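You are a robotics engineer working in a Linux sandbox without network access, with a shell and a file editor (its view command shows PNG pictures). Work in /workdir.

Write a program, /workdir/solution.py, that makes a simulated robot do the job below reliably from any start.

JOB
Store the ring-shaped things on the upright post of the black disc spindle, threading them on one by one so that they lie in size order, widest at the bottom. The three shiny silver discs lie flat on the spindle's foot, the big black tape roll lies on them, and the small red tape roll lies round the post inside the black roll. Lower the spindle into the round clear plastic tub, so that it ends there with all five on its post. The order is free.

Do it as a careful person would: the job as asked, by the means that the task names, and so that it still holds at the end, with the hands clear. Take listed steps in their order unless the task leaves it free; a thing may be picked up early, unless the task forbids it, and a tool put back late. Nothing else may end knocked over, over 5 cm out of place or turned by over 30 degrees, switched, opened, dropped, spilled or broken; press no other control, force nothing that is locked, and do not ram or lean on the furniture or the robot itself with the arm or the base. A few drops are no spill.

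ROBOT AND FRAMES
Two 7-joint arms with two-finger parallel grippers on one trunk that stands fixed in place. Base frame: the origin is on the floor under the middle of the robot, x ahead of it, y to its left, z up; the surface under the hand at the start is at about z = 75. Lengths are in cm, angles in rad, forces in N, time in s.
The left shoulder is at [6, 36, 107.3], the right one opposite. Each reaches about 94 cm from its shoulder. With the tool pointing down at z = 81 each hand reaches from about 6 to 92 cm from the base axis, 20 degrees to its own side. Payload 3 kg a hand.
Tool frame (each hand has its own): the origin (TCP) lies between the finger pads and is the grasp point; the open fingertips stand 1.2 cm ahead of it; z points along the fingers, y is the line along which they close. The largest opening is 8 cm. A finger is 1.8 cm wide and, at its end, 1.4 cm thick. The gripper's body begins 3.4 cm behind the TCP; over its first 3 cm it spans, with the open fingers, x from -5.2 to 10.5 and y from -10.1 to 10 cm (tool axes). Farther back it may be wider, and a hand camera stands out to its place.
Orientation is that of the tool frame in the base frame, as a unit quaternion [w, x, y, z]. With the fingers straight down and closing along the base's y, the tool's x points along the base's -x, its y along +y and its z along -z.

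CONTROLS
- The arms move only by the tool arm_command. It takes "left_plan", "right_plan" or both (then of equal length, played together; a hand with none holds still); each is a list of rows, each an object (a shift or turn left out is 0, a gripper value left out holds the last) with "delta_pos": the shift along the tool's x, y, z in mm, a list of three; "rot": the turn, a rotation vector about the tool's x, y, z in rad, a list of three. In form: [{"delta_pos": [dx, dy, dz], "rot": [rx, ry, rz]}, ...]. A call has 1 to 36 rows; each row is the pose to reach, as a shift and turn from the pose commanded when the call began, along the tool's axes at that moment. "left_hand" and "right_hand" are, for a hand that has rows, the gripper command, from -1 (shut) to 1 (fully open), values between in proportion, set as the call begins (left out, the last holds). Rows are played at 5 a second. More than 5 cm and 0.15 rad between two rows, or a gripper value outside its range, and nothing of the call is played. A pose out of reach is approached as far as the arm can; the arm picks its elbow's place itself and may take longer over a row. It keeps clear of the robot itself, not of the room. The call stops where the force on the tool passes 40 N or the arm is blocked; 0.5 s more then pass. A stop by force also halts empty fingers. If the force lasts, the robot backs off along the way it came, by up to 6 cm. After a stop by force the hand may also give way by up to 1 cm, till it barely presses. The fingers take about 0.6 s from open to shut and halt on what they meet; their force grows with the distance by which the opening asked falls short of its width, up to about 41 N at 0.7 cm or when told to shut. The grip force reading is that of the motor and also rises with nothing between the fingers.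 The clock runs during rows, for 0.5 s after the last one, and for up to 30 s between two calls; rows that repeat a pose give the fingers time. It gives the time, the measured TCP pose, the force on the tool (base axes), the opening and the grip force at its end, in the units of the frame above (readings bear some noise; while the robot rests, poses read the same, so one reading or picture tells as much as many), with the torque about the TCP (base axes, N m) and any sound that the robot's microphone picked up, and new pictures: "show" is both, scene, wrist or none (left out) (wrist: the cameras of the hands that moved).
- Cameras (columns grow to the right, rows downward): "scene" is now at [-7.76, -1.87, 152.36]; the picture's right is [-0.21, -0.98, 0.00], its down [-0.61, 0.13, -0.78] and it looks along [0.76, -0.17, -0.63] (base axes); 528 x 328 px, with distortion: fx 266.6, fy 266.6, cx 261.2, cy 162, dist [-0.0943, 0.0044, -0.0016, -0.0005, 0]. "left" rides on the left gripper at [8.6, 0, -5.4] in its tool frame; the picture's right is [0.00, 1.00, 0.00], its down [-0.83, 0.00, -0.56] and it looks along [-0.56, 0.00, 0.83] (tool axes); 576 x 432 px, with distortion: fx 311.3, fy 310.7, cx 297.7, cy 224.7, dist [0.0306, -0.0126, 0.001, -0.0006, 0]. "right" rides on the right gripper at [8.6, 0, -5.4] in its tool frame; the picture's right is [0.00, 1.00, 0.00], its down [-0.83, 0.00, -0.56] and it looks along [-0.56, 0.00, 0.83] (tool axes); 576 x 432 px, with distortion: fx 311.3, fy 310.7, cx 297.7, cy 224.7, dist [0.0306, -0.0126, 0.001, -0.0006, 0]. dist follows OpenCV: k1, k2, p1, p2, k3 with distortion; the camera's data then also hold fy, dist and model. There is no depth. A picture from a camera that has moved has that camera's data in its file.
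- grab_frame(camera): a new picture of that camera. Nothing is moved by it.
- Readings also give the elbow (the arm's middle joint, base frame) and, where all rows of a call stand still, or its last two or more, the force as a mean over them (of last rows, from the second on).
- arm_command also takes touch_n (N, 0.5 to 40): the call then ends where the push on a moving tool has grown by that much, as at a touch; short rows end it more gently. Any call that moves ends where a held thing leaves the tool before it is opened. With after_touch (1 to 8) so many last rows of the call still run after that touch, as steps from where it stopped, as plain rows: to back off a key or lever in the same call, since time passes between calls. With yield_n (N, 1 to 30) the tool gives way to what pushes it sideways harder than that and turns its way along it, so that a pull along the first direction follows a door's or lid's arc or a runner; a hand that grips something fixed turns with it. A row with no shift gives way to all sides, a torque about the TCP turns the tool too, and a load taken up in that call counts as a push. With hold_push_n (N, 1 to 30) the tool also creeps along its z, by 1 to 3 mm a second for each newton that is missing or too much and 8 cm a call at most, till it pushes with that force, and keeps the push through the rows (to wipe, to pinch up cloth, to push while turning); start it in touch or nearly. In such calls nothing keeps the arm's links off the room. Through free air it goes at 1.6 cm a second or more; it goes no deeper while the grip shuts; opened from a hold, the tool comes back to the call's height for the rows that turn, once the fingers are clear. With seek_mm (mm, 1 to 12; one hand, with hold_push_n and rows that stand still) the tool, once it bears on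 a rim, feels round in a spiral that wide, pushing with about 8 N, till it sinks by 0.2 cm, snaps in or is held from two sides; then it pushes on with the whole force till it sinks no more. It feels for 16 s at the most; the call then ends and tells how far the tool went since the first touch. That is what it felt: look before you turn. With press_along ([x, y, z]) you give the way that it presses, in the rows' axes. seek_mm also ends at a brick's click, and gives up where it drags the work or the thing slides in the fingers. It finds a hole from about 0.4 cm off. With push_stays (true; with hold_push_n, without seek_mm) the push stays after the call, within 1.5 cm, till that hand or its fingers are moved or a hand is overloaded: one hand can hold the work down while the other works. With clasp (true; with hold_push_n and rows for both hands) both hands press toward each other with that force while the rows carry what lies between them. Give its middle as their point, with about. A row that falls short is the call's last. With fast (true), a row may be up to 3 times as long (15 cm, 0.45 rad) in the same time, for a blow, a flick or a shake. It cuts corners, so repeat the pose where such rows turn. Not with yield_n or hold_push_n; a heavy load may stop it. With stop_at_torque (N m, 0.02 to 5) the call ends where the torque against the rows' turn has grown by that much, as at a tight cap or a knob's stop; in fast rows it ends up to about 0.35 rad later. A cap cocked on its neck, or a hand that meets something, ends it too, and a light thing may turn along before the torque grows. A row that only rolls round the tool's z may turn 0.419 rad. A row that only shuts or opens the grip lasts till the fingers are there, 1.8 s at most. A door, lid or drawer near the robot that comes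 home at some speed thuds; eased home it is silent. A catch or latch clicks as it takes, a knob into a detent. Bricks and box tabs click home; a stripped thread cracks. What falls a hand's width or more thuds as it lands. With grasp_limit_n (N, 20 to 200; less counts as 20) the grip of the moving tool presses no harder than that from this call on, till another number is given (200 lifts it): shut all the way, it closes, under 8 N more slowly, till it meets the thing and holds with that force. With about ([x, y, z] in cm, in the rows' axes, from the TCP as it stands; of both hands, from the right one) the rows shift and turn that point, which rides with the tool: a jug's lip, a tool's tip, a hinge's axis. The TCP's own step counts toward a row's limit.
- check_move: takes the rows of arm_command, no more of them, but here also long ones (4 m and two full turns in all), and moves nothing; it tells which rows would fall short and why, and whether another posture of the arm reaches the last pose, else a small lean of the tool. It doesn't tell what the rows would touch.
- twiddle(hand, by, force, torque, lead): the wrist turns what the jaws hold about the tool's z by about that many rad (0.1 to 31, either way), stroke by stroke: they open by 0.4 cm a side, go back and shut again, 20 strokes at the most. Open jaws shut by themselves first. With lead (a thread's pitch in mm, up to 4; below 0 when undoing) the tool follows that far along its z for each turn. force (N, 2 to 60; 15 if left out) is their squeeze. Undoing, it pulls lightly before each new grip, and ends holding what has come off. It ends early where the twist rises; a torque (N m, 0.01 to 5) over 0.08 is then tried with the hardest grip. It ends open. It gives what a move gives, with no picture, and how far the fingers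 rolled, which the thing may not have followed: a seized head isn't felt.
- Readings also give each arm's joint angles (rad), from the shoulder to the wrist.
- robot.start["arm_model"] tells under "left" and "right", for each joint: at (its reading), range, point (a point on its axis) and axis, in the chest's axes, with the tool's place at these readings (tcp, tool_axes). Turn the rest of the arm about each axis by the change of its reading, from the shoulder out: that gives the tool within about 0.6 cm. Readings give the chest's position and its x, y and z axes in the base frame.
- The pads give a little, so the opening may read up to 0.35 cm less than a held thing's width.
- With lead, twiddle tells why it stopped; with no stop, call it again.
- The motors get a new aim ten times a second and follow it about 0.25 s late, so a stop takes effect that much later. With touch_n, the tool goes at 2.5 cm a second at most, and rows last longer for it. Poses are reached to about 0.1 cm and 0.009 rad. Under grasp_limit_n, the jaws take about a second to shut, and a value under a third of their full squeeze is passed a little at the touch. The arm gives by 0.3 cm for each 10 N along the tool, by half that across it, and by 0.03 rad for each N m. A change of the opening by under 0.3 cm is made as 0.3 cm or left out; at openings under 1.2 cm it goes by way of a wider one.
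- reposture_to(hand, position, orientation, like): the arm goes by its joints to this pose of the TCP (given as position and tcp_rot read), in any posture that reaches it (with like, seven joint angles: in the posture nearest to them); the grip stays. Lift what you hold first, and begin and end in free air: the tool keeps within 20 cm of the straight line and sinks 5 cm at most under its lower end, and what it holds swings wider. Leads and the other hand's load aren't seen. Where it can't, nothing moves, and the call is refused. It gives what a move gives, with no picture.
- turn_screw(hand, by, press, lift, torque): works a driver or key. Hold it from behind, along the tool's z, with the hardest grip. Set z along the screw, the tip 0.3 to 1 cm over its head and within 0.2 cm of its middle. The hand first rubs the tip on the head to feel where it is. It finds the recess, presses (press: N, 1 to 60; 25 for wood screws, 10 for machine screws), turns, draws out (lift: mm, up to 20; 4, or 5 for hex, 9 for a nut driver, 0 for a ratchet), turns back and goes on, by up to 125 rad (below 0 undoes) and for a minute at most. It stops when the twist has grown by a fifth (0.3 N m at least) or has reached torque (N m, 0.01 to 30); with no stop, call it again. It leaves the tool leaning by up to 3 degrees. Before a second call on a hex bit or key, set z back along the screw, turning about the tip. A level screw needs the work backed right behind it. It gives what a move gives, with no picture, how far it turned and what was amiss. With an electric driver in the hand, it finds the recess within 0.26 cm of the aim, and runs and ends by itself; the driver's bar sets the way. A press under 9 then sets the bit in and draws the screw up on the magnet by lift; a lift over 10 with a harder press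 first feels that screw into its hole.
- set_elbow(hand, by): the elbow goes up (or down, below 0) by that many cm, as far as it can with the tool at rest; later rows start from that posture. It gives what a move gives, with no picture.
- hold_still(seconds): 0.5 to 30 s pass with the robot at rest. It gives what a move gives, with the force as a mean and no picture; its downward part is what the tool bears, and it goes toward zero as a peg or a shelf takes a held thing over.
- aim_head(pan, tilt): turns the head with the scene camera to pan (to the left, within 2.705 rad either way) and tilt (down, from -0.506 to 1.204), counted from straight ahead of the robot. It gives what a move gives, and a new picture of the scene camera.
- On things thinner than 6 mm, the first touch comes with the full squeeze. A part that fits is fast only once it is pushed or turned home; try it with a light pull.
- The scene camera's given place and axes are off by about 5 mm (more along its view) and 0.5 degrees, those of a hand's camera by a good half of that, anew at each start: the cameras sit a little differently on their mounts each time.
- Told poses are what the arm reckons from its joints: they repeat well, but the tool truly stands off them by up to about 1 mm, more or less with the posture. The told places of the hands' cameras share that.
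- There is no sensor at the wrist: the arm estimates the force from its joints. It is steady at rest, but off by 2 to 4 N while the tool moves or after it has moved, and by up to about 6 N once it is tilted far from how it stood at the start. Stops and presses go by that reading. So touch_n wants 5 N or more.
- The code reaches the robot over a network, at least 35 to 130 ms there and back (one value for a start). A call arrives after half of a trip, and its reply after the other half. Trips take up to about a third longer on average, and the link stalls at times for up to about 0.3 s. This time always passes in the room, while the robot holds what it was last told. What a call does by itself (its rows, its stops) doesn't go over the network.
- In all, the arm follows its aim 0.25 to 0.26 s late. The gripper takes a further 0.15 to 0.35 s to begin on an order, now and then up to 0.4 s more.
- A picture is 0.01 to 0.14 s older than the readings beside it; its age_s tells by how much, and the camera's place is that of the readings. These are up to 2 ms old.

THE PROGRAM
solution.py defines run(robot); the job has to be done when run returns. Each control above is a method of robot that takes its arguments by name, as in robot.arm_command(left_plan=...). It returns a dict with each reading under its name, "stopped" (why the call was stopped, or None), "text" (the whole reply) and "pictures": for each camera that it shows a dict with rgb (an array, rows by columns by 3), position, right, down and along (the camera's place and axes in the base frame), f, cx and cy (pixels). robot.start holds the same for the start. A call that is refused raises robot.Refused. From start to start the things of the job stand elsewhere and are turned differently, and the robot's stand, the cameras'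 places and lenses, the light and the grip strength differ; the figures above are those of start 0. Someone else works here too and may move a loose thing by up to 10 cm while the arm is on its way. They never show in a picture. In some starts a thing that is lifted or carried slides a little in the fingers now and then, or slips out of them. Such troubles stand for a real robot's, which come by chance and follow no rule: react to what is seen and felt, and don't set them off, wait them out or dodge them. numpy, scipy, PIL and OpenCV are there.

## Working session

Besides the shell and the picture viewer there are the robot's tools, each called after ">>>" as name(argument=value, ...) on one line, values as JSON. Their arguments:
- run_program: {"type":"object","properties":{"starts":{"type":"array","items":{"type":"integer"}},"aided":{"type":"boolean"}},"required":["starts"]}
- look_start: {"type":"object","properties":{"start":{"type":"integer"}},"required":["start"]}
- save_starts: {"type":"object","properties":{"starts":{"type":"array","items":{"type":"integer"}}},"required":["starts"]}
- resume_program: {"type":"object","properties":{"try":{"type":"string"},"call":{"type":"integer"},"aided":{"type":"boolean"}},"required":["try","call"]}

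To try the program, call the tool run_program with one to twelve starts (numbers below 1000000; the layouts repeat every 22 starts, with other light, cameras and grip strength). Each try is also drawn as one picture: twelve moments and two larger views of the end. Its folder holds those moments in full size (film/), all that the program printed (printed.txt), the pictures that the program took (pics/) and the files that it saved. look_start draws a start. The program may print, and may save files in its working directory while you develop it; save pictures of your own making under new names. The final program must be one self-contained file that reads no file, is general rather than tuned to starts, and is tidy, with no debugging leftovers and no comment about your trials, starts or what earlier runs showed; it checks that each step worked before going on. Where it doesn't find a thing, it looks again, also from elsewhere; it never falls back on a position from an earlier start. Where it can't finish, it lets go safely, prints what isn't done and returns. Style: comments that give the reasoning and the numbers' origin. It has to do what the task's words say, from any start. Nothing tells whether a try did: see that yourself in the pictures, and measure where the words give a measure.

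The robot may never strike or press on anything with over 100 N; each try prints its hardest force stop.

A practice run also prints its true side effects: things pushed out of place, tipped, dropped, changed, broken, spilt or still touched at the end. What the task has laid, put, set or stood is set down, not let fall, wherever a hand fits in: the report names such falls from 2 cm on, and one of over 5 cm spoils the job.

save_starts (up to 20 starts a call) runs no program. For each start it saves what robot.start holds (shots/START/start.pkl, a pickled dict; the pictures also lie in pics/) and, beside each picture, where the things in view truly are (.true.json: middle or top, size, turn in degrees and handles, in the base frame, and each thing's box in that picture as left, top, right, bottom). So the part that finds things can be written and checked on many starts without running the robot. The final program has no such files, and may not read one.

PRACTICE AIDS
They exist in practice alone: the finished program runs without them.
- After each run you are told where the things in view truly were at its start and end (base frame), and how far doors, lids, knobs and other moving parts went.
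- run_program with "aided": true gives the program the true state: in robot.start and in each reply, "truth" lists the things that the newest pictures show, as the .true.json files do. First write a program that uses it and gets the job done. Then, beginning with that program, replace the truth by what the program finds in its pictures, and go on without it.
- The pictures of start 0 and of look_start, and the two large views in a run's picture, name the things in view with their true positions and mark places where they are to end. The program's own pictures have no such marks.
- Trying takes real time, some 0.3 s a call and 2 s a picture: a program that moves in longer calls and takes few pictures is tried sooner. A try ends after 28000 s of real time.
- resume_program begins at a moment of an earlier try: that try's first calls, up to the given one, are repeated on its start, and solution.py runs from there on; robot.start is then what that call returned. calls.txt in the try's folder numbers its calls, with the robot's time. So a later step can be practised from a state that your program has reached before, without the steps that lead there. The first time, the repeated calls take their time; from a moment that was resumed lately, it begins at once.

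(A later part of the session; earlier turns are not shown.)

```bash
cd /workdir && cat parts/p3_arm.py
```

```text
# --------------------------------------------------------------------------------------------
# Moving. A pose is the TCP's position with the tool's axes as the columns of a matrix.
# --------------------------------------------------------------------------------------------

Pose = namedtuple("Pose", "position axes")
FREE_Z = 98.0  # a change of posture may sink 5 cm and swing the hand; the post reaches z = 86
REST_JOINTS = np.array([0.0, -0.2, 0.0, 2.3, 0.0, 1.1, 0.0])  # elbow up, fingers down
SIDE_JOINTS = np.array([1.45, 0.87, -0.21, 2.26, -1.83, 1.41, -1.55])  # elbow out, fingers level
JOINT_MARGIN = 0.2  # rad that a planned posture keeps from the joints' limits
FEEL, GUARD = 5.0, 8.0  # N: the lightest touch that the arm can tell, and one clear of its drift


def attitude(yaw, lean):
    """Tool axes: fingers down, leant away from the camera's side by lean, then turned by yaw."""
    return turn("z", yaw) @ turn("y", lean) @ DOWN


def viewpoint(target, distance, axes):
    """The pose in which the hand's camera looks at target from that distance."""
    return Pose(target - axes @ (CAMERA_PLACE + distance * CAMERA_AXES[:, 2]), axes)


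def above(pose):
    return Pose(at_height(pose.position, max(pose.position[2], FREE_Z)), pose.axes)


def between(start, end, step, twist=0.12):
    """Poses from start (left out) to end, at most step cm and twist rad apart."""
    shift, spin = end.position - start.position, Rotation.from_matrix(start.axes.T @ end.axes).as_rotvec()
    count = int(max(np.linalg.norm(shift) / step, np.linalg.norm(spin) / twist)) + 1
    return [Pose(start.position + share * shift, start.axes @ Rotation.from_rotvec(share * spin).as_matrix())
            for share in np.arange(1, count + 1) / count]


def polyline(poses, step, twist=0.12):
    return [pose for start, end in zip(poses, poses[1:]) for pose in between(start, end, step, twist)]


class Linkage:
    """An arm's joints, to choose postures from which a whole movement stays within their range."""

    def __init__(self, start, hand):
        model = start["arm_model"][hand]
        axes, origin = np.array(start["chest axes"]), np.array(start["chest position"])
        self.zero, (self.low, self.high) = np.array(model["at"]), np.array(model["range"]).T
        self.points, self.axes = np.array(model["point"]) @ axes + origin, np.array(model["axis"]) @ axes
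        self.tool = Pose(np.array(model["tcp"]) @ axes + origin, (np.array(model["tool_axes"]) @ axes).T)

    def forward(self, joints):
        """The tool's pose and how it changes with each joint (30 cm weigh as much as 1 rad)."""
        rotation, shift, points, axes = np.eye(3), np.zeros(3), [], []
        turns = Rotation.from_rotvec(self.axes * (joints - self.zero)[:, None]).as_matrix()
        for point, axis, joint_turn in zip(self.points, self.axes, turns):
            points.append(rotation @ point + shift)
            axes.append(rotation @ axis)
            shift, rotation = shift + rotation @ (point - joint_turn @ point), rotation @ joint_turn
        position = rotation @ self.tool.position + shift
        slopes = np.hstack([np.cross(axes, position - points) / 30, axes]).T
        return Pose(position, rotation @ self.tool.axes), slopes

    def solve(self, pose, joints):
        """Joint angles near the given ones for a pose, and their margin (below 0: out of reach)."""
        for rounds_left in range(50, 0, -1):
            reached, slopes = self.forward(joints)
            error = np.r_[(pose.position - reached.position) / 30,
                          Rotation.from_matrix(pose.axes @ reached.axes.T).as_rotvec()]
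            inverse = slopes.T @ np.linalg.inv(slopes @ slopes.T + 1e-3 * np.eye(6))
            change = inverse @ error
            if rounds_left > 8:  # the spare joint eases those that are near a limit
                strain = (2 * joints - self.low - self.high) / (self.high - self.low)
                change -= (np.eye(7) - inverse @ slopes) @ (0.6 * strain ** 5)
            joints = np.clip(joints + change * min(1, 0.3 / (np.abs(change).max() + 1e-9)), self.low, self.high)
        margin = min((joints - self.low).min(), (self.high - joints).min())
        return joints, margin if np.linalg.norm(error) < 0.01 else -1.0

    def posture(self, poses):
        """Joint angles above the first pose from which rows reach all the poses, or None."""
        best, best_margin = None, JOINT_MARGIN
        for roll in (-2.6, -0.8, 1.0):  # the wrist may wind either way
            first, least = self.solve(above(poses[0]), np.r_[REST_JOINTS[:6], roll])
            joints = first
            for pose in polyline([above(poses[0]), *poses], 25.0, 0.8):
                if least > best_margin:
                    joints, margin = self.solve(pose, joints)
                    least = min(least, margin)
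            if least > best_margin:
                best, best_margin = first, least + 0.05
        return best


class Arm:
    """One hand and its camera. A move that is stopped or falls short raises Setback."""

    def __init__(self, robot, hand):
        self.robot, self.hand, self.side = robot, hand, 1.0 if hand == "left" else -1.0
        self.linkage = Linkage(robot.start, hand)
        self.camera_fix = np.zeros(6)
        self.rest = Pose(np.array([42.0, 42.0 * self.side, 108.0]), DOWN)  # out of the other's way
        self.way_out = []  # poses that lead from beside the desk back into free air
        self.trail = None  # the poses gone through since a thing was taken; None with empty fingers
        self.loose_opening = 8.0
        self._read(robot.start)

    def _read(self, reply):
        w, x, y, z = reply[f"{self.hand}_tcp_rot"]
        self.position = np.array(reply[f"{self.hand}_position"], float)
        self.axes = Rotation.from_quat([x, y, z, w]).as_matrix()
        self.opening = reply[f"{self.hand}_gripper_width"]

    @property
    def pose(self):
        return Pose(self.position, self.axes)

    def look(self):
        picture = self.robot.grab_frame(camera=self.hand)["pictures"][self.hand]
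        return View(picture, self.camera_fix, self.opening)

    def follow(self, poses, step=3.0, opening=None, touch=None):
        """Go straight from pose to pose, step cm a row. True if a touch of that many N ended it."""
        ahead = polyline([self.pose, *poses], step)
        options = {} if touch is None else {"touch_n": touch}
        if opening is not None:
            options[f"{self.hand}_hand"] = opening / 4 - 1
        while ahead:
            stretch, ahead = ahead[:36], ahead[36:]
            rows = [{"delta_pos": (10 * (pose.position - self.position) @ self.axes).tolist(),
                     "rot": Rotation.from_matrix(self.axes.T @ pose.axes).as_rotvec().tolist()}
                    for pose in stretch]
            reply = self.robot.arm_command(**{f"{self.hand}_plan": rows}, **options)
            self._read(reply)
            if self.trail is not None:
                reached = np.argmin([np.linalg.norm(pose.position - self.position) for pose in stretch])
                self.trail += stretch[:reached + 1]
            if touch and "as much as was asked" in (reply["stopped"] or ""):
                return True
            if reply["stopped"] or "out of reach" in reply["text"]:
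                raise Setback(reply["stopped"] or f"a pose was out of the {self.hand} hand's reach")
        return False

    def move(self, position, axes=None, **how):
        return self.follow([Pose(np.array(position, float), self.axes if axes is None else axes)], **how)

    def move_to_height(self, z, **how):
        return self.move(at_height(self.position, z), **how)

    def take(self, width, loose_opening):
        """Shut the fingers on a thing of that width; they open to loose_opening to let it go."""
        self.move(self.position, opening=0.0)
        self.trail, self.loose_opening = [self.pose], loose_opening
        if abs(self.opening - width) > 0.5:  # the pads give by up to 0.35 cm
            raise Setback(f"the {self.hand} fingers shut to {self.opening} cm, not {width}")

    def release(self):
        self.trail = None
        self.move(self.position, opening=self.loose_opening)

    def put_back(self):
        """Take what the hand holds back the way it came, which is known to be clear, and let go."""
        if self.trail is not None:
            taken = self.trail[0]
            self.follow(self.trail[::-1], step=1.6, touch=GUARD)
            if np.linalg.norm(self.position - taken.position) > 2.0:
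                raise Setback("a held thing could not be taken back")
            self.release()

    def swing(self, pose, joints):
        """Change posture through free air."""
        x, y, z, w = Rotation.from_matrix(pose.axes).as_quat().tolist()
        goal = {"hand": self.hand, "position": pose.position.tolist(), "orientation": [w, x, y, z]}
        try:
            reply = self.robot.reposture_to(**goal, like=joints.tolist())
        except self.robot.Refused:  # its search for a way does not always succeed at once
            reply = self.robot.reposture_to(**goal, like=joints.tolist())
        self._read(reply)
        if reply["stopped"]:
            raise Setback(reply["stopped"])

    def rise(self):
        while self.way_out:
            self.follow([self.way_out.pop()])
        if self.position[2] < FREE_Z - 0.5:
            self.move_to_height(FREE_Z)

    def travel(self, pose, joints=None, opening=8.0):
        """Up, across above everything on the desk, and down to the pose."""
        joints = self.linkage.posture([pose]) if joints is None else joints
        if joints is None:
            raise Setback(f"no posture of the {self.hand} arm reaches {pose.position.round()}")
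        self.rise()
        self.swing(above(pose), joints)
        if pose.position[2] < FREE_Z or abs(opening - self.opening) > 0.3:
            self.follow([pose], opening=opening)

    def park(self):
        if np.linalg.norm(self.position - self.rest.position) > 2:
            self.rise()
            self.swing(self.rest, REST_JOINTS)
```

```bash
cd /workdir && cat parts/p4_desk.py parts/p2b_survey.py parts/debug.py; cat my/lib.py my/ed.py
```

```text
# --------------------------------------------------------------------------------------------
# Planning: where things can go on the desk, and how much room a hand has.
# --------------------------------------------------------------------------------------------

# Distances of a thing's middle behind the desk's edge.
DISC_INSET = 3.0  # the disc overhangs by 3 cm: room for the lower finger, and far from tipping
STAND_INSET = 6.3  # the foot is wholly on the desk and the hand's body 2.8 cm in front of it
SIDE_REACH = 24.0  # farther from the middle, a level hand's wrist comes too near its shoulder
STAND_REACH = 12.0  # both hands reach a spindle this far from the middle
ELBOW_ROOM = 0.8  # gap that a sliding disc keeps from other things


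@dataclass(eq=False)
class Thing:
    kind: str
    place: np.ndarray


def hand_points(opening):
    """Points on the outside of fingers, body, camera and wrist, in tool axes."""
    half = opening / 2
    fingers = [(x, s * (half + y), z) for x in (-0.9, 0.9) for s in (-1, 1) for y, z in ((1.5, 1.2), (2.6, -2.2))]
    body = [(s * x, y, z) for s in (-1, 1) for y in np.linspace(-10, 10, 9) for x, z in ((2, -3.4), (3.2, -9))]
    bulges = [(x, y, z) for y in (-2, 2) for x, z in ((-5.2, -4.2), (-5.2, -8), (-5, -16), (9, -4.7), (10.9, -6.7))]
    return np.array(fingers + body + bulges)


def way_is_free(starts, ends, others):
    """Whether a disc can slide straight from starts to ends (arrays) past the (radius, place)s."""
    way = ends - starts
    free = np.ones(way.shape[:-1], bool)
    for radius, place in others:
        offset = at_height(place, DESK_Z) - starts
        share = ((offset * way).sum(-1) / ((way * way).sum(-1) + 1e-9)).clip(0, 1)
        # A disc that already lies too near may still move away.
        least = np.minimum(radius + RADIUS["disc"] + ELBOW_ROOM, np.linalg.norm(offset, axis=-1) - 0.1)
        free &= np.linalg.norm(offset - share[..., None] * way, axis=-1) >= least
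    return free


class Desk:
    """What a survey showed: the edge, the job's things and the spots where other things stand."""

    def __init__(self, edge, things, covered):
        self.edge, self.things = edge, things
        self.spindle, self.red, self.black, self.tub = (
            next((thing for thing in things if thing.kind == kind), None) for kind in ("spindle", "red", "black", "tub"))
        foreign = covered[:, 0] > edge(covered[:, 1]) + 4
        for thing in things:
            foreign &= np.linalg.norm(covered - thing.place[:2], axis=1) > RADIUS[thing.kind] + 2.5
        self.clutter = covered[foreign]
        self.pickups = np.array([self.behind_edge(y, DISC_INSET) for y in np.arange(1 - SIDE_REACH, SIDE_REACH)])
        spots = [self.behind_edge(y, inset) for y in np.arange(-44, 45, 2.0) for inset in np.arange(4, 21, 2.0)]
        self.parking = np.array([spot for spot in spots if self.clutter_gap(spot[None]) > RADIUS["disc"] + 1])

    @property
    def discs(self):
        return [thing for thing in self.things if thing.kind == "disc"]

    def behind_edge(self, y, inset):
        return np.array([self.edge(y) + inset, y, DESK_Z])

    def inset(self, place):
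        return place[0] - self.edge(place[1])

    def clutter_gap(self, points):
        return np.linalg.norm(points[:, None, :2] - self.clutter, axis=2).min(initial=99.0)

    def off_post(self, thing):
        return apart(thing.place, self.spindle.place)

    def is_round_post(self, thing):
        return thing is not None and self.off_post(thing) < RADIUS[thing.kind] / 2

    def spindle_is_at_edge(self):
        return abs(self.inset(self.spindle.place) - STAND_INSET) < 1.0 and abs(self.spindle.place[1]) < STAND_REACH + 2

    def can_take(self, disc):
        return -1.5 < self.inset(disc.place) - DISC_INSET < 0.6 and abs(disc.place[1]) < SIDE_REACH

    def roomiest_spot(self, moved):
        """A free place for a thing: far from the edge and from others, yet near the middle."""
        def merit(spot):
            gaps = [apart(spot, thing.place) - RADIUS[thing.kind] for thing in self.things if thing is not moved]
            return min(self.inset(spot), *gaps, 12.0) - 0.05 * abs(spot[1])

        return max(self.parking, key=merit).copy()

    def plan_stand(self):
        """A place for the spindle at the edge, and the slides (disc, goal) that must clear it."""
        best = np.inf, None, None
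        goals = np.vstack([self.pickups, self.parking])
        # Costs are cm of sliding; a disc that is left out of a level hand's reach needs about 25 more.
        later = np.r_[np.zeros(len(self.pickups)), np.full(len(self.parking), 25.0)]
        for y, order in product(np.arange(-STAND_REACH, STAND_REACH + 1), permutations(self.discs)):
            stand = self.behind_edge(y, STAND_INSET)
            gap = min([apart(t.place, stand) - RADIUS[t.kind] - RADIUS["spindle"]
                       for t in (self.red, self.black, self.tub) if t is not None], default=99.0)
            cost, slides = 0.4 * abs(y) + max(0.0, 5 - gap) ** 2 if gap > 1 else np.inf, []
            places = {thing: thing.place for thing in self.things}
            for disc in order:
                others = [(RADIUS[thing.kind], place) for thing, place in places.items() if thing is not disc]
                fits = way_is_free(disc.place, goals, others) & (np.linalg.norm(goals - stand, axis=1) > 13.8)
                costs = np.where(fits, 5 + np.linalg.norm(goals - disc.place, axis=1) + later, np.inf)
                staying = np.inf if apart(disc.place, stand) < 12.9 else 0.0 if self.can_take(disc) else 25.0
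                cost += min(staying, costs.min())
                if costs.min() < staying:
                    places[disc] = goals[costs.argmin()]
                    slides.append((disc, places[disc]))
            if cost < best[0]:
                best = cost, stand, slides
        if best[1] is None:
            raise Setback("there is no room for the spindle at the desk's edge")
        return best[1:]

    def plan_fetch(self):
        """The next slide (disc, goal) on a disc's shortest way to the edge, by one corner at most."""
        best = np.inf, None, None
        for disc in self.discs:
            others = [(RADIUS[thing.kind] + 0.5 * (thing is self.spindle), thing.place)
                      for thing in self.things if thing is not disc]
            corners = np.vstack([self.pickups, self.parking])
            corners = corners[way_is_free(disc.place, corners, others)][:, None]
            onward = np.linalg.norm(self.pickups - corners, axis=2)
            costs = np.linalg.norm(corners - disc.place, axis=2) + onward + 10 * (onward > 0)
            costs = np.where(way_is_free(corners, self.pickups, others), costs, np.inf).min(1)
            if costs.min(initial=np.inf) < best[0]:
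                best = costs.min(), disc, corners[costs.argmin(), 0]
        if best[1] is None:
            raise Setback("no disc has a free way to the desk's edge")
        return best[1:]

    def crowding(self, pose, opening, handled):
        """A cost that grows as a hand in this pose comes within 4 cm of things it does not handle."""
        points = pose.position + hand_points(opening) @ pose.axes.T
        gap = 4.0
        for thing in self.things:
            if thing not in handled and thing.kind != "disc":
                radius = POST_RADIUS if thing is self.spindle else RADIUS[thing.kind]
                beside = np.linalg.norm(points[:, :2] - thing.place[:2], axis=1) - radius
                gap = min(gap, np.maximum(beside, points[:, 2] - thing.place[2] - HEIGHT[thing.kind]).min())
        low = points[points[:, 2] < DESK_Z + 9]  # other things may be as tall as the carton
        return (4 - gap) ** 2 + 50 * (gap < 0.8) + max(0.0, 4 - self.clutter_gap(low)) ** 2


def in_view(view, kind, place):
    return view.shows(view.project(place + outline(view, kind, place)[0])).mean() > 0.6


def find_in_all(views, kind):
    """The things of a kind on the desk, scored over all views: a chance pattern suits only one."""
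    # The height is left free, as a camera that is not yet calibrated may sit 1 cm off along its view.
    finds = [find(view, kind, at_height(view.position, DESK_Z), 40.0, True) for view in views]
    sights = []
    for place, _ in distinct(sum(finds, [])):
        scores = [max([s.score for s in found if apart(s.place, place) < 2.5], default=0) for found in finds]
        misses = sum(score == 0 and in_view(view, kind, place) for score, view in zip(scores, views))
        sights.append(Sight(at_height(place, DESK_Z), sum(scores) - 0.3 * misses))
    return distinct(sights)


def calibrate(views, things):
    """Each hand's camera offset and the things' places, such that all pictures agree.

    views are (hand, View) and things (kind, place). Seen from several sides, a thing's place
    can be told from the camera's offset, which turns with the hand. Corrects the views in place.
    """
    expected = np.tile([0.3, 0.3, 0.6, 0.006, 0.006, 0.006], 2)  # the stated size of the offsets, cm and rad

    def apply(unknowns):
        for hand, view in views:
            view.correct(unknowns[:12].reshape(2, 6)[HANDS.index(hand)])
        return [at_height(xy, place[2]) for xy, (_, place) in zip(unknowns[12:].reshape(-1, 2), things)]

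    def errors(unknowns):
        places = apply(unknowns)
        misfits = [misfit(view, edges, places[n])[edges.found] for view, n, edges in sightings]
        return np.concatenate([unknowns[:12] / expected, *misfits])

    unknowns = np.concatenate([np.zeros(12), *[place[:2] for _, place in things]])
    for _ in range(2):  # the second round takes the edges from the corrected views
        sightings = []
        for n, ((kind, _), guess) in enumerate(zip(things, apply(unknowns))):
            for _, view in views:
                for sight in find(view, kind, guess, 2.5, True)[:1] if in_view(view, kind, guess) else []:
                    sightings.append((view, n, find_edges(view, kind, sight.place, 2.0)))
        unknowns = least_squares(errors, unknowns, loss="soft_l1", f_scale=0.5, x_scale="jac").x
    return unknowns[:12].reshape(2, 6), apply(unknowns)


def desk_edge(views):
    """The desk's front edge as a function x(y): where the grey floor first gives way to orange."""
    xs, ys = np.arange(25.0, 75.0, 0.1), np.arange(-50.0, 50.0, 1.0)
    points = []
    for view in views:
        flat, valid = view.flatten(xs, ys, DESK_Z)
        for y, warm, shown in zip(ys, warmth(flat).T, valid.T):
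            first = np.argmax(shown & (warm > 0.17))
            # From in front of the edge, the desk's front face would pass for its top.
            if first > 20 and shown[first - 20:first].all() and xs[first] < view.position[0]:
                points.append((y, xs[first]))
    if len(points) < 30:
        raise Setback("the desk's edge was not found")
    y, x = np.transpose(points)
    line = np.poly1d([np.percentile(x, 30)])  # things that cover the edge only make it seem farther
    for tolerance in (3.0, 1.5, 0.7, 0.3):
        near = np.abs(x - line(y)) <= max(tolerance, np.percentile(np.abs(x - line(y)), 25))
        line = np.poly1d(np.polyfit(y[near], x[near], 1))
    return line


def covered_spots(views):
    """Points of the desk's plane at which no view shows bare desk."""
    xs, ys = np.arange(35.0, 100.0, 1.0), np.arange(-70.0, 70.0, 1.0)
    seen, bare = 0, False
    for view in views:
        flat, valid = view.flatten(xs, ys, DESK_Z)
        seen, bare = seen + valid, bare | (valid & (flat[..., 0] > 1.12 * flat[..., 1] + 10))
    covered = cv2.morphologyEx(((seen > 0) & ~bare).astype(np.uint8), cv2.MORPH_OPEN, np.ones((3, 3)))
    return np.argwhere(covered) + [xs[0], ys[0]]



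# ======== DEBUG ========
import time as _time, traceback as _tb
np.set_printoptions(precision=2, suppress=True, linewidth=200)
_MN={'blank disc':'disc','disc spindle':'spindle','insulating tape':'red','duct tape':'black','clear disc tub':'tub'}
_S={'truth':[], 'n':0}
import builtins as _b
def print(*a):
    with open('log.txt','a') as f: _b.print(*a,file=f)
    if not str(a[0]).startswith((' ','STEP')): _b.print('#%d'%_S['n'],*a)
class _Spy:
    def __init__(s,r): s.r=r; s.start=r.start; s.Refused=r.Refused
    def __getattr__(s,name):
        f=getattr(s.r,name)
        def g(**kw):
            _S['n']+=1
            rep=f(**kw)
            if name=='grab_frame': _S['g']=_S.get('g',0)+1; _S['pic']=_S['n']+_S['g']-1; _S['truth']=[t for t in rep.get('truth',[]) if t['name'] in _MN]; return rep
            h=kw.get('hand') or ('left' if 'left_plan' in kw else 'right')
            extra=[(k,rep[k]) for k in rep if k not in s.start and k not in('truth','taken') and 'allow' not in k and 'mean' not in k and 'stopped' not in k]
            print('    #%d %s %s p%s F%s w%s'%(_S['n'],name[:3],h[0],rep[h+'_position'],rep[h+'_wrist_force'],rep[h+'_gripper_width']),'TOUCH' if 'as was asked' in (rep['stopped'] or '') else rep['stopped'] or '',extra or '', np.array(rep[h+'_joint angles']) if name[:3]=='rep' else '')
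            return rep
        return g
def _true(kind,p):
    T=[t for t in _S['truth'] if _MN[t['name']]==kind.replace('post','spindle')]
    if not T: return ''
    t=min(T,key=lambda t:np.linalg.norm(np.array(t['centre'][:2]+t['foot_top_z'][:1])-p))
    return 'true %s z%s tilt %s err %.2f'%(t['centre'][:2],t['foot_top_z'][0],t.get('tilt'),apart(t['centre'],p))
_locate=locate
def locate(view,kind,near,reach=1.5,free_height=False):
    try: p=_locate(view,kind,near,reach,free_height)
    except Setback:
        print('  MISS #%d pic%d'%(_S['n'],_S['pic']),kind,near,np.array(fit(view,kind,near,free_height)[1]),check(view,kind,near,free_height),_true(kind,near)); raise
    print('  see #%d pic%d'%(_S['n'],_S['pic']),kind,p,'moved %.2f score %.2f'%(apart(p,near),check(view,kind,p,free_height).score),_true(kind,p)); return p
def _wrap(name):
    f=getattr(Job,name)
    def g(self,*a):
        print('STEP #%d'%_S['n'],name,*[(x.kind,x.place) if isinstance(x,Thing) else x for x in a if not isinstance(x,Arm) and np.size(x)<4],'cpu %.0f'%_time.process_time())
        r=f(self,*a)
        if name=='survey': print('  edge',self.desk.edge(np.array([-20,20])),[(t.kind,t.place.round(1).tolist()) for t in self.desk.things])
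        return r
    setattr(Job,name,g)
for _n in ('survey','slide','thread','move_roll','move_spindle','lower_into_tub'): _wrap(_n)
_run=run
MOST_SETBACKS=4
def run(robot):
    _run(_Spy(robot))
import pickle,time,glob,json,sys
exec(''.join(open(f).read() for f in sorted(glob.glob('/workdir/parts/p[0-9]*.py'))))
np.set_printoptions(precision=2,suppress=True,linewidth=170)
NM={'disc':'blank disc','spindle':'disc spindle','red':'insulating tape','black':'duct tape','tub':'clear disc tub'}
MN={v:k for k,v in NM.items()}
def load(path):
    d=json.load(open(path[:-4]+'.json')); d['rgb']=cv2.imread(path)[:,:,::-1].copy(); return d
def surv(f,skip=(2,7)):
    P,T,_=pickle.load(open(f,'rb'))
    views=[(h,View(p,np.zeros(6),8)) for i,(h,p) in enumerate(P) if i not in skip]
    return views,[(MN[t['name']],at_height(t['centre'],75)) for t in T if t['name'] in MN]
def sub(f,*pairs):
    f='/workdir/parts/'+f; s=open(f).read()
    for a,b in pairs:
        assert s.count(a)==1,(f,a,s.count(a))
        s=s.replace(a,b)
    open(f,'w').write(s)
def cut(f,a,b,new):
    f='/workdir/parts/'+f; s=open(f).read(); i=s.index(a); j=s.index(b,i) if b else len(s); open(f,'w').write(s[:i]+new+s[j:])
```

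```bash
cd /workdir && ls runs | tail -20; ls runs/018_start2; awk '/#17[5-9]|#18[0-9]/{f=1} f' runs/018_start2/log.txt | cut -c1-260 | head -120
```

```text
010_start1
011_start1
012_start1
013_start1
014_start1
015_start1
016_start100
016_start101
016_start102
016_start103
016_start104
016_start105
017_start1
017_start101
018_start0
018_start2
018_start3
018_start4
018_start5
018_start6
calls.txt
film
film.png
log.txt
pics
printed.txt
solution.py
    #175 rep r p[62.02, -11.98, 98.7] F[0.4, -1.7, 0.2] w7.98   [ 0.42  0.23 -0.14  2.05  0.84  0.86  1.3 ]
    #177 rep r p[55.15, -25.05, 107.21] F[1.2, 3.1, -0.8] w7.98   [0.09 0.02 0.11 2.   0.05 1.38 0.19]
    #179 rep r p[63.97, -34.61, 101.72] F[2.0, 2.5, -3.3] w7.98   [ 0.08  0.37  0.1   1.7  -0.48  1.5  -0.72]
    #181 rep r p[58.86, -16.28, 98.59] F[3.4, -0.6, -2.0] w7.98   [ 0.12  0.14  0.38  2.19 -0.91  0.91 -1.16]
  edge [53.02 53.06] [('spindle', [59.5, -2.9, 75.0]), ('red', [77.5, 41.7, 75.0]), ('black', [71.0, -20.4, 75.0]), ('tub', [59.2, -37.7, 75.0])]
STEP #182 move_roll ('red', array([77.48, 41.7 , 75.  ])) [59.51 -2.94 75.96] cpu 40
    #183 rep r p[41.96, -42.04, 108.0] F[1.0, 1.4, -1.9] w7.98   [-0.12 -0.58 -0.04  2.61 -0.03  1.11 -0.14]
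    #184 rep l p[77.25, 41.91, 98.03] F[0.9, -0.2, 0.1] w7.96   [-1.27  1.19  1.3   1.87 -1.21  0.41 -3.21]
    #185 arm l p[77.23, 41.69, 80.67] F[1.7, -1.5, 0.1] w7.96   
  see #186 pic231 red [77.43 41.6  74.96] moved 0.11 score 1.00 true [77.4, 41.6] z75.0 tilt 0 err 0.03
    #187 arm l p[77.1, 41.8, 76.64] F[1.8, -1.7, -1.3] w7.96   
    #188 arm l p[77.1, 41.88, 76.69] F[2.5, -2.1, 0.9] w5.96   
    #189 arm l p[77.09, 41.88, 88.0] F[1.5, -3.0, -0.6] w1.18 stopped in row 9 (left hand): the held thing left the tool; the commanded pose is now the measured one  
Setback: stopped in row 9 (left hand): the held thing left the tool; the commanded pose is now the measured one
    #190 arm l p[77.14, 41.91, 78.36] F[2.2, -1.4, 0.1] w0.0 TOUCH  
    #191 arm l p[77.14, 41.92, 78.38] F[3.4, -1.2, 0.4] w8.0   
    #192 arm l p[77.09, 41.86, 98.0] F[3.8, -1.5, -0.8] w8.0   
    #193 rep l p[41.93, 42.0, 108.03] F[2.8, -2.2, -0.4] w8.0   [-0.12 -0.58 -0.04  2.61 -0.03  1.12 -0.14]
STEP #193 survey cpu 41
    #194 rep l p[62.02, 11.93, 98.75] F[3.3, -1.0, 1.0] w8.0   [ 0.43  0.23 -0.14  2.05  0.84  0.86  1.29]
    #196 rep l p[55.03, 25.03, 107.25] F[2.8, -1.1, -0.1] w8.0   [0.05 0.02 0.15 2.   0.05 1.37 0.18]
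    #198 rep l p[64.01, 34.55, 101.76] F[1.8, -0.2, 0.5] w8.0   [ 0.05  0.38  0.15  1.7  -0.49  1.5  -0.71]
    #200 rep l p[58.82, 16.31, 98.56] F[1.8, -1.6, -0.8] w8.0   [ 0.17  0.14  0.33  2.19 -0.9   0.9  -1.17]
    #202 rep l p[41.92, 42.0, 108.04] F[3.4, -0.6, -0.8] w8.0   [-0.13 -0.58 -0.03  2.61 -0.01  1.11 -0.15]
    #203 rep r p[62.03, -12.07, 98.7] F[0.5, -1.6, -1.0] w7.98   [ 0.43  0.23 -0.15  2.05  0.84  0.86  1.3 ]
    #205 rep r p[55.09, -25.04, 107.2] F[2.4, 2.0, -0.2] w7.98   [0.06 0.02 0.14 2.   0.05 1.38 0.18]
    #207 rep r p[63.98, -34.6, 101.73] F[2.2, -0.7, -3.6] w7.98   [ 0.06  0.37  0.13  1.7  -0.48  1.5  -0.72]
    #209 rep r p[58.86, -16.3, 98.51] F[1.1, 0.9, -2.6] w7.98   [ 0.11  0.15  0.4   2.19 -0.91  0.92 -1.16]
  edge [53.02 53.08] [('spindle', [59.6, -2.9, 75.0]), ('red', [77.3, 42.0, 75.0]), ('black', [71.1, -20.4, 75.0]), ('tub', [59.2, -37.7, 75.0])]
STEP #210 move_roll ('red', array([77.3 , 41.97, 75.  ])) [59.55 -2.91 75.96] cpu 57
    #211 rep r p[41.96, -42.03, 108.05] F[2.7, 0.5, -0.7] w7.98   [-0.12 -0.58 -0.04  2.61 -0.02  1.11 -0.14]
    #212 rep l p[77.02, 42.09, 97.87] F[3.7, -0.9, -0.6] w8.0   [-1.14  0.88  1.05  1.89 -1.36  0.19 -2.66]
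    #213 arm l p[77.07, 42.1, 80.84] F[3.5, -0.4, 1.0] w8.0   
  see #214 pic268 red [77.21 41.83 74.98] moved 0.17 score 1.00 true [77.2, 41.9] z75.0 tilt 0 err 0.07
    #215 arm l p[76.86, 41.87, 76.7] F[3.9, -2.2, 1.0] w8.0   
    #216 arm l p[76.86, 41.89, 76.7] F[3.9, -2.3, 1.0] w6.12   
    #217 arm l p[76.86, 41.91, 82.42] F[1.8, -1.4, -1.7] w0.0 stopped in row 5 (left hand): the held thing left the tool; the commanded pose is now the measured one  
Setback: stopped in row 5 (left hand): the held thing left the tool; the commanded pose is now the measured one
    #218 arm l p[76.9, 41.84, 77.42] F[2.1, -2.0, 0.7] w0.0 TOUCH  
    #219 arm l p[76.9, 41.89, 77.46] F[3.1, -4.0, -1.4] w0.22   
    #220 arm l p[76.78, 41.86, 97.92] F[2.9, -1.0, -0.2] w0.22   
    #221 rep l p[42.0, 41.99, 107.98] F[1.3, -0.9, -2.0] w0.24   [-0.12 -0.58 -0.04  2.61 -0.03  1.11 -0.14]
STEP #221 survey cpu 58
    #222 rep l p[61.98, 11.99, 98.69] F[2.3, -2.8, -2.5] w0.24   [ 0.41  0.23 -0.13  2.06  0.84  0.86  1.3 ]
    #223 arm l p[62.0, 12.02, 98.65] F[3.5, -4.5, -1.7] w0.24   
    #225 rep l p[55.09, 25.03, 107.16] F[3.5, -1.7, -0.5] w0.28   [0.08 0.02 0.12 2.   0.05 1.38 0.18]
    #226 arm l p[55.08, 24.97, 107.23] F[3.9, -1.2, -2.0] w0.28   
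    #228 rep l p[64.03, 34.53, 101.66] F[1.4, -1.1, -0.6] w0.28   [ 0.08  0.38  0.11  1.7  -0.48  1.5  -0.72]
    #229 arm l p[63.93, 34.58, 101.76] F[-0.3, -1.8, -1.6] w0.28   
    #231 rep l p[58.94, 16.3, 98.55] F[1.4, 1.9, 2.2] w0.28   [ 0.12  0.14  0.39  2.19 -0.91  0.91 -1.16]
    #232 arm l p[58.92, 16.32, 98.55] F[2.6, 0.1, 1.4] w0.28   
    #234 rep l p[42.01, 42.01, 107.95] F[2.0, -2.1, -1.3] w0.62   [-0.11 -0.58 -0.05  2.61 -0.03  1.11 -0.14]
    #235 rep r p[61.98, -12.05, 98.7] F[0.7, -1.6, -0.2] w7.98   [ 0.42  0.23 -0.14  2.05  0.83  0.87  1.3 ]
    #237 rep r p[55.09, -25.02, 107.23] F[2.8, 0.1, -1.3] w7.98   [0.12 0.02 0.08 2.   0.05 1.37 0.19]
    #239 rep r p[63.98, -34.65, 101.72] F[1.7, 0.9, -3.8] w7.98   [ 0.06  0.37  0.13  1.7  -0.49  1.5  -0.71]
    #241 rep r p[58.84, -16.39, 98.59] F[3.2, -0.6, -2.9] w7.98   [ 0.11  0.14  0.39  2.19 -0.91  0.91 -1.16]
    #243 rep r p[41.99, -42.01, 108.01] F[1.7, 1.7, -1.6] w7.98   [-0.13 -0.58 -0.03  2.61 -0.02  1.11 -0.15]
    #244 rep l p[53.08, 1.79, 101.86] F[4.0, -3.2, -3.2] w0.82   [0.42 0.18 0.08 2.02 0.59 1.05 1.22]
    #245 arm l p[53.04, 1.83, 101.89] F[4.3, -1.9, -1.8] w0.82   
    #247 rep l p[71.5, 14.75, 103.92] F[3.8, -2.0, -1.1] w0.82   [ 0.28  0.74 -0.1   1.03  0.35  1.7   0.71]
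    #248 arm l p[71.52, 14.71, 104.07] F[4.5, -1.6, -2.8] w0.84   
    #250 rep l p[65.43, 52.04, 103.99] F[4.6, -2.1, -1.6] w0.84   [-0.11  0.53 -0.16  1.36 -0.03  1.67 -0.27]
    #251 arm l p[65.43, 51.99, 103.89] F[3.1, -2.1, -4.0] w0.84   
    #253 rep l p[49.25, 31.06, 99.7] F[0.5, -1.5, 0.5] w0.84   [-0.13 -0.19  0.43  2.5  -0.62  0.98 -1.05]
    #254 arm l p[49.31, 31.05, 99.65] F[3.2, -0.1, -0.5] w0.84   
    #256 rep l p[41.99, 42.0, 108.04] F[4.6, -2.3, 0.0] w0.8   [-0.11 -0.58 -0.05  2.61 -0.03  1.11 -0.14]
    #257 rep r p[53.01, -1.84, 101.96] F[2.2, -0.4, 0.6] w7.98   [0.43 0.17 0.07 2.02 0.6  1.05 1.21]
    #259 rep r p[71.49, -14.74, 104.0] F[1.1, 0.3, -1.5] w7.98   [ 0.26  0.74 -0.07  1.03  0.33  1.7   0.72]
    #261 rep r p[65.42, -52.03, 103.99] F[2.9, 0.7, -3.0] w7.98   [-0.13  0.53 -0.13  1.36 -0.04  1.68 -0.26]
    #263 rep r p[49.3, -31.1, 99.74] F[2.2, -1.8, -3.8] w7.98   [-0.13 -0.19  0.43  2.51 -0.62  0.98 -1.06]
  edge [53.   52.94] [('spindle', [59.5, -2.8, 75.0]), ('black', [71.0, -20.4, 75.0]), ('tub', [59.2, -37.6, 75.0])]
STEP #264 move_roll ('black', array([ 71.03, -20.4 ,  75.  ])) [59.52 -2.83 75.96] cpu 101
    #265 rep r p[70.65, -15.6, 98.03] F[1.7, -0.7, -2.3] w7.98   [ 0.26  0.35 -0.04  2.   -1.53  0.16 -1.45]
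    #266 arm r p[70.82, -15.59, 83.3] F[0.2, 1.2, -0.5] w3.98   
  see #267 pic338 black [ 70.97 -20.46  75.06] moved 0.09 score 1.00 true [71.0, -20.4] z75.0 tilt 0 err 0.07
    #268 arm r p[70.63, -15.63, 79.28] F[0.5, 0.0, -1.4] w3.98   
    #269 arm r p[70.63, -15.64, 79.26] F[-1.2, 0.3, -0.5] w1.86   
    #270 arm r p[54.62, -0.65, 91.92] F[0.2, -0.5, -2.8] w1.86   
  see #271 pic343 black [57.78 -4.13 87.65] moved 0.19 score 0.99 true [57.8, -4.1] z87.6 tilt 0 err 0.04
  see #271 pic343 post [59.44 -2.99 75.  ] moved 0.18 score 0.80 true [59.5, -3.0] z75.0 tilt 0 err 0.06
    #272 arm r p[56.25, 0.54, 91.88] F[-0.4, 0.2, -2.0] w1.86   
    #273 arm r p[56.37, 0.5, 80.78] F[-1.7, 1.6, -2.0] w1.86   
    #274 arm r p[56.32, 0.47, 80.21] F[0.9, 1.0, -2.2] w1.86 TOUCH  
    #275 arm r p[56.31, 0.46, 80.21] F[0.6, 0.5, -1.4] w3.16   
    #276 arm r p[56.37, 0.48, 92.19] F[0.8, 0.1, -2.8] w3.16   
    #277 arm r p[56.3, 0.44, 97.98] F[-1.0, 1.3, -2.2] w3.16   
    #278 rep r p[59.42, -3.07, 99.96] F[1.6, 4.4, -4.4] w3.16   [ 0.34  0.31  0.23  1.85 -0.08  0.99  0.61]
    #279 arm r p[59.45, -2.99, 100.07] F[2.0, 1.3, -3.1] w8.0   
  MISS #280 pic353 post [59.44 -2.99 75.  ] [0.77 0.44] Sight(place=array([59.38, -2.96, 75.  ]), score=np.float64(0.6731854838709677)) true [59.5, -3.0] z75.0 tilt 0 err 0.06
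Setback: the post is not where it was expected
    #281 rep r p[41.96, -42.0, 108.03] F[2.2, 1.1, -2.9] w8.0   [-0.12 -0.58 -0.04  2.61 -0.03  1.11 -0.14]
```

```bash
cd /workdir && sed -n 1,400p runs/018_start2/log.txt | awk '/STEP #14[0-9]|STEP #15[0-9]/{f=1} f' | head -40 | cut -c1-220; cat runs/018_start2/printed.txt | head -30; sed -n 186,191p runs/018_start2/calls.txt | cut -c1-400
```

```text
STEP #149 move_roll ('red', array([78.4, 43.1, 75. ])) [59.52 -2.95 75.96] cpu 23
    #150 rep l p[78.17, 43.29, 98.04] F[2.4, -2.9, 0.0] w1.26   [-1.26  1.21  1.3   1.83 -1.18  0.44 -3.26]
    #151 arm l p[78.17, 43.14, 80.66] F[2.0, -3.2, 0.7] w7.96   
  see #152 pic187 red [78.32 43.06 74.99] moved 0.09 score 1.00 true [78.3, 43.1] z75.0 tilt 0 err 0.04
    #153 arm l p[78.03, 43.29, 76.7] F[3.6, -2.7, 0.5] w7.96   
    #154 arm l p[78.02, 43.27, 76.69] F[4.3, -3.0, 0.3] w6.0   
    #155 arm l p[63.28, 6.67, 89.15] F[1.4, -1.6, 0.0] w6.0   
    #156 arm l p[59.3, -2.85, 89.16] F[1.7, -1.0, -1.2] w6.0   
  see #157 pic193 red [59.58 -3.07 87.4 ] moved 0.03 score 1.00 true [59.6, -3.0] z87.4 tilt 1 err 0.07
  MISS #157 pic193 post [59.52 -2.95 75.  ] [1.] Sight(place=array([59.53, -3.04, 75.  ]), score=np.float64(1.0)) true [59.5, -3.0] z75.0 tilt 0 err 0.05
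Setback: the post is not where it was expected
    #158 arm l p[77.93, 43.34, 87.75] F[2.1, -2.5, 0.1] w6.0   
    #159 arm l p[78.13, 43.19, 78.38] F[2.7, -3.1, 1.8] w0.0 stopped in row 8 (left hand): the held thing left the tool; the commanded pose is now the measured one  
Setback: stopped in row 8 (left hand): the held thing left the tool; the commanded pose is now the measured one
    #160 arm l p[63.09, 6.73, 89.11] F[4.4, -1.0, -0.7] w0.0   
    #161 arm l p[74.73, 35.11, 89.22] F[2.4, -3.3, -2.6] w0.0   
    #162 arm l p[78.02, 43.26, 78.38] F[3.4, -1.7, 1.0] w0.0 TOUCH  
    #163 arm l p[78.0, 43.27, 78.38] F[3.6, -1.8, 0.1] w7.96   
    #164 arm l p[77.98, 43.32, 98.02] F[1.8, -3.6, -1.4] w7.96   
    #165 rep l p[41.99, 42.03, 108.01] F[2.8, 0.1, -3.2] w7.96   [-0.12 -0.58 -0.04  2.61 -0.03  1.11 -0.14]
STEP #165 survey cpu 24
    #166 rep l p[62.05, 11.99, 98.71] F[4.2, -2.6, -2.1] w7.96   [ 0.41  0.23 -0.13  2.05  0.83  0.86  1.3 ]
    #168 rep l p[55.09, 25.04, 107.23] F[2.3, -2.3, -3.5] w7.96   [0.08 0.02 0.12 2.   0.05 1.38 0.18]
    #170 rep l p[64.01, 34.55, 101.74] F[0.7, -0.9, -0.1] w7.96   [ 0.07  0.37  0.12  1.7  -0.48  1.5  -0.71]
    #172 rep l p[58.87, 16.29, 98.58] F[1.5, 0.5, 1.2] w7.96   [ 0.13  0.14  0.37  2.19 -0.9   0.91 -1.17]
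    #174 rep l p[41.99, 42.01, 107.98] F[2.0, -0.8, 0.2] w7.96   [-0.13 -0.58 -0.04  2.61 -0.02  1.11 -0.14]
    #175 rep r p[62.02, -11.98, 98.7] F[0.4, -1.7, 0.2] w7.98   [ 0.42  0.23 -0.14  2.05  0.84  0.86  1.3 ]
    #177 rep r p[55.15, -25.05, 107.21] F[1.2, 3.1, -0.8] w7.98   [0.09 0.02 0.11 2.   0.05 1.38 0.19]
    #179 rep r p[63.97, -34.61, 101.72] F[2.0, 2.5, -3.3] w7.98   [ 0.08  0.37  0.1   1.7  -0.48  1.5  -0.72]
    #181 rep r p[58.86, -16.28, 98.59] F[3.4, -0.6, -2.0] w7.98   [ 0.12  0.14  0.38  2.19 -0.91  0.91 -1.16]
  edge [53.02 53.06] [('spindle', [59.5, -2.9, 75.0]), ('red', [77.5, 41.7, 75.0]), ('black', [71.0, -20.4, 75.0]), ('tub', [59.2, -37.7, 75.0])]
STEP #182 move_roll ('red', array([77.48, 41.7 , 75.  ])) [59.51 -2.94 75.96] cpu 40
    #183 rep r p[41.96, -42.04, 108.0] F[1.0, 1.4, -1.9] w7.98   [-0.12 -0.58 -0.04  2.61 -0.03  1.11 -0.14]
    #184 rep l p[77.25, 41.91, 98.03] F[0.9, -0.2, 0.1] w7.96   [-1.27  1.19  1.3   1.87 -1.21  0.41 -3.21]
    #185 arm l p[77.23, 41.69, 80.67] F[1.7, -1.5, 0.1] w7.96   
  see #186 pic231 red [77.43 41.6  74.96] moved 0.11 score 1.00 true [77.4, 41.6] z75.0 tilt 0 err 0.03
    #187 arm l p[77.1, 41.8, 76.64] F[1.8, -1.7, -1.3] w7.96   
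    #188 arm l p[77.1, 41.88, 76.69] F[2.5, -2.1, 0.9] w5.96   
    #189 arm l p[77.09, 41.88, 88.0] F[1.5, -3.0, -0.6] w1.18 stopped in row 9 (left hand): the held thing left the tool; the commanded pose is now the measured one  
Setback: stopped in row 9 (left hand): the held thing left the tool; the commanded pose is now the measured one
#157 Setback: the post is not where it was expected
#159 Setback: stopped in row 8 (left hand): the held thing left the tool; the commanded pose is now the measured one
#189 Setback: stopped in row 9 (left hand): the held thing left the tool; the commanded pose is now the measured one
#217 Setback: stopped in row 5 (left hand): the held thing left the tool; the commanded pose is now the measured one
#280 Setback: the post is not where it was expected
186 415.5 s grab_frame
187 417.9 s arm_command
188 419.6 s arm_command
189 421.8 s arm_command
190 426.8 s arm_command
191 428.4 s arm_command
```

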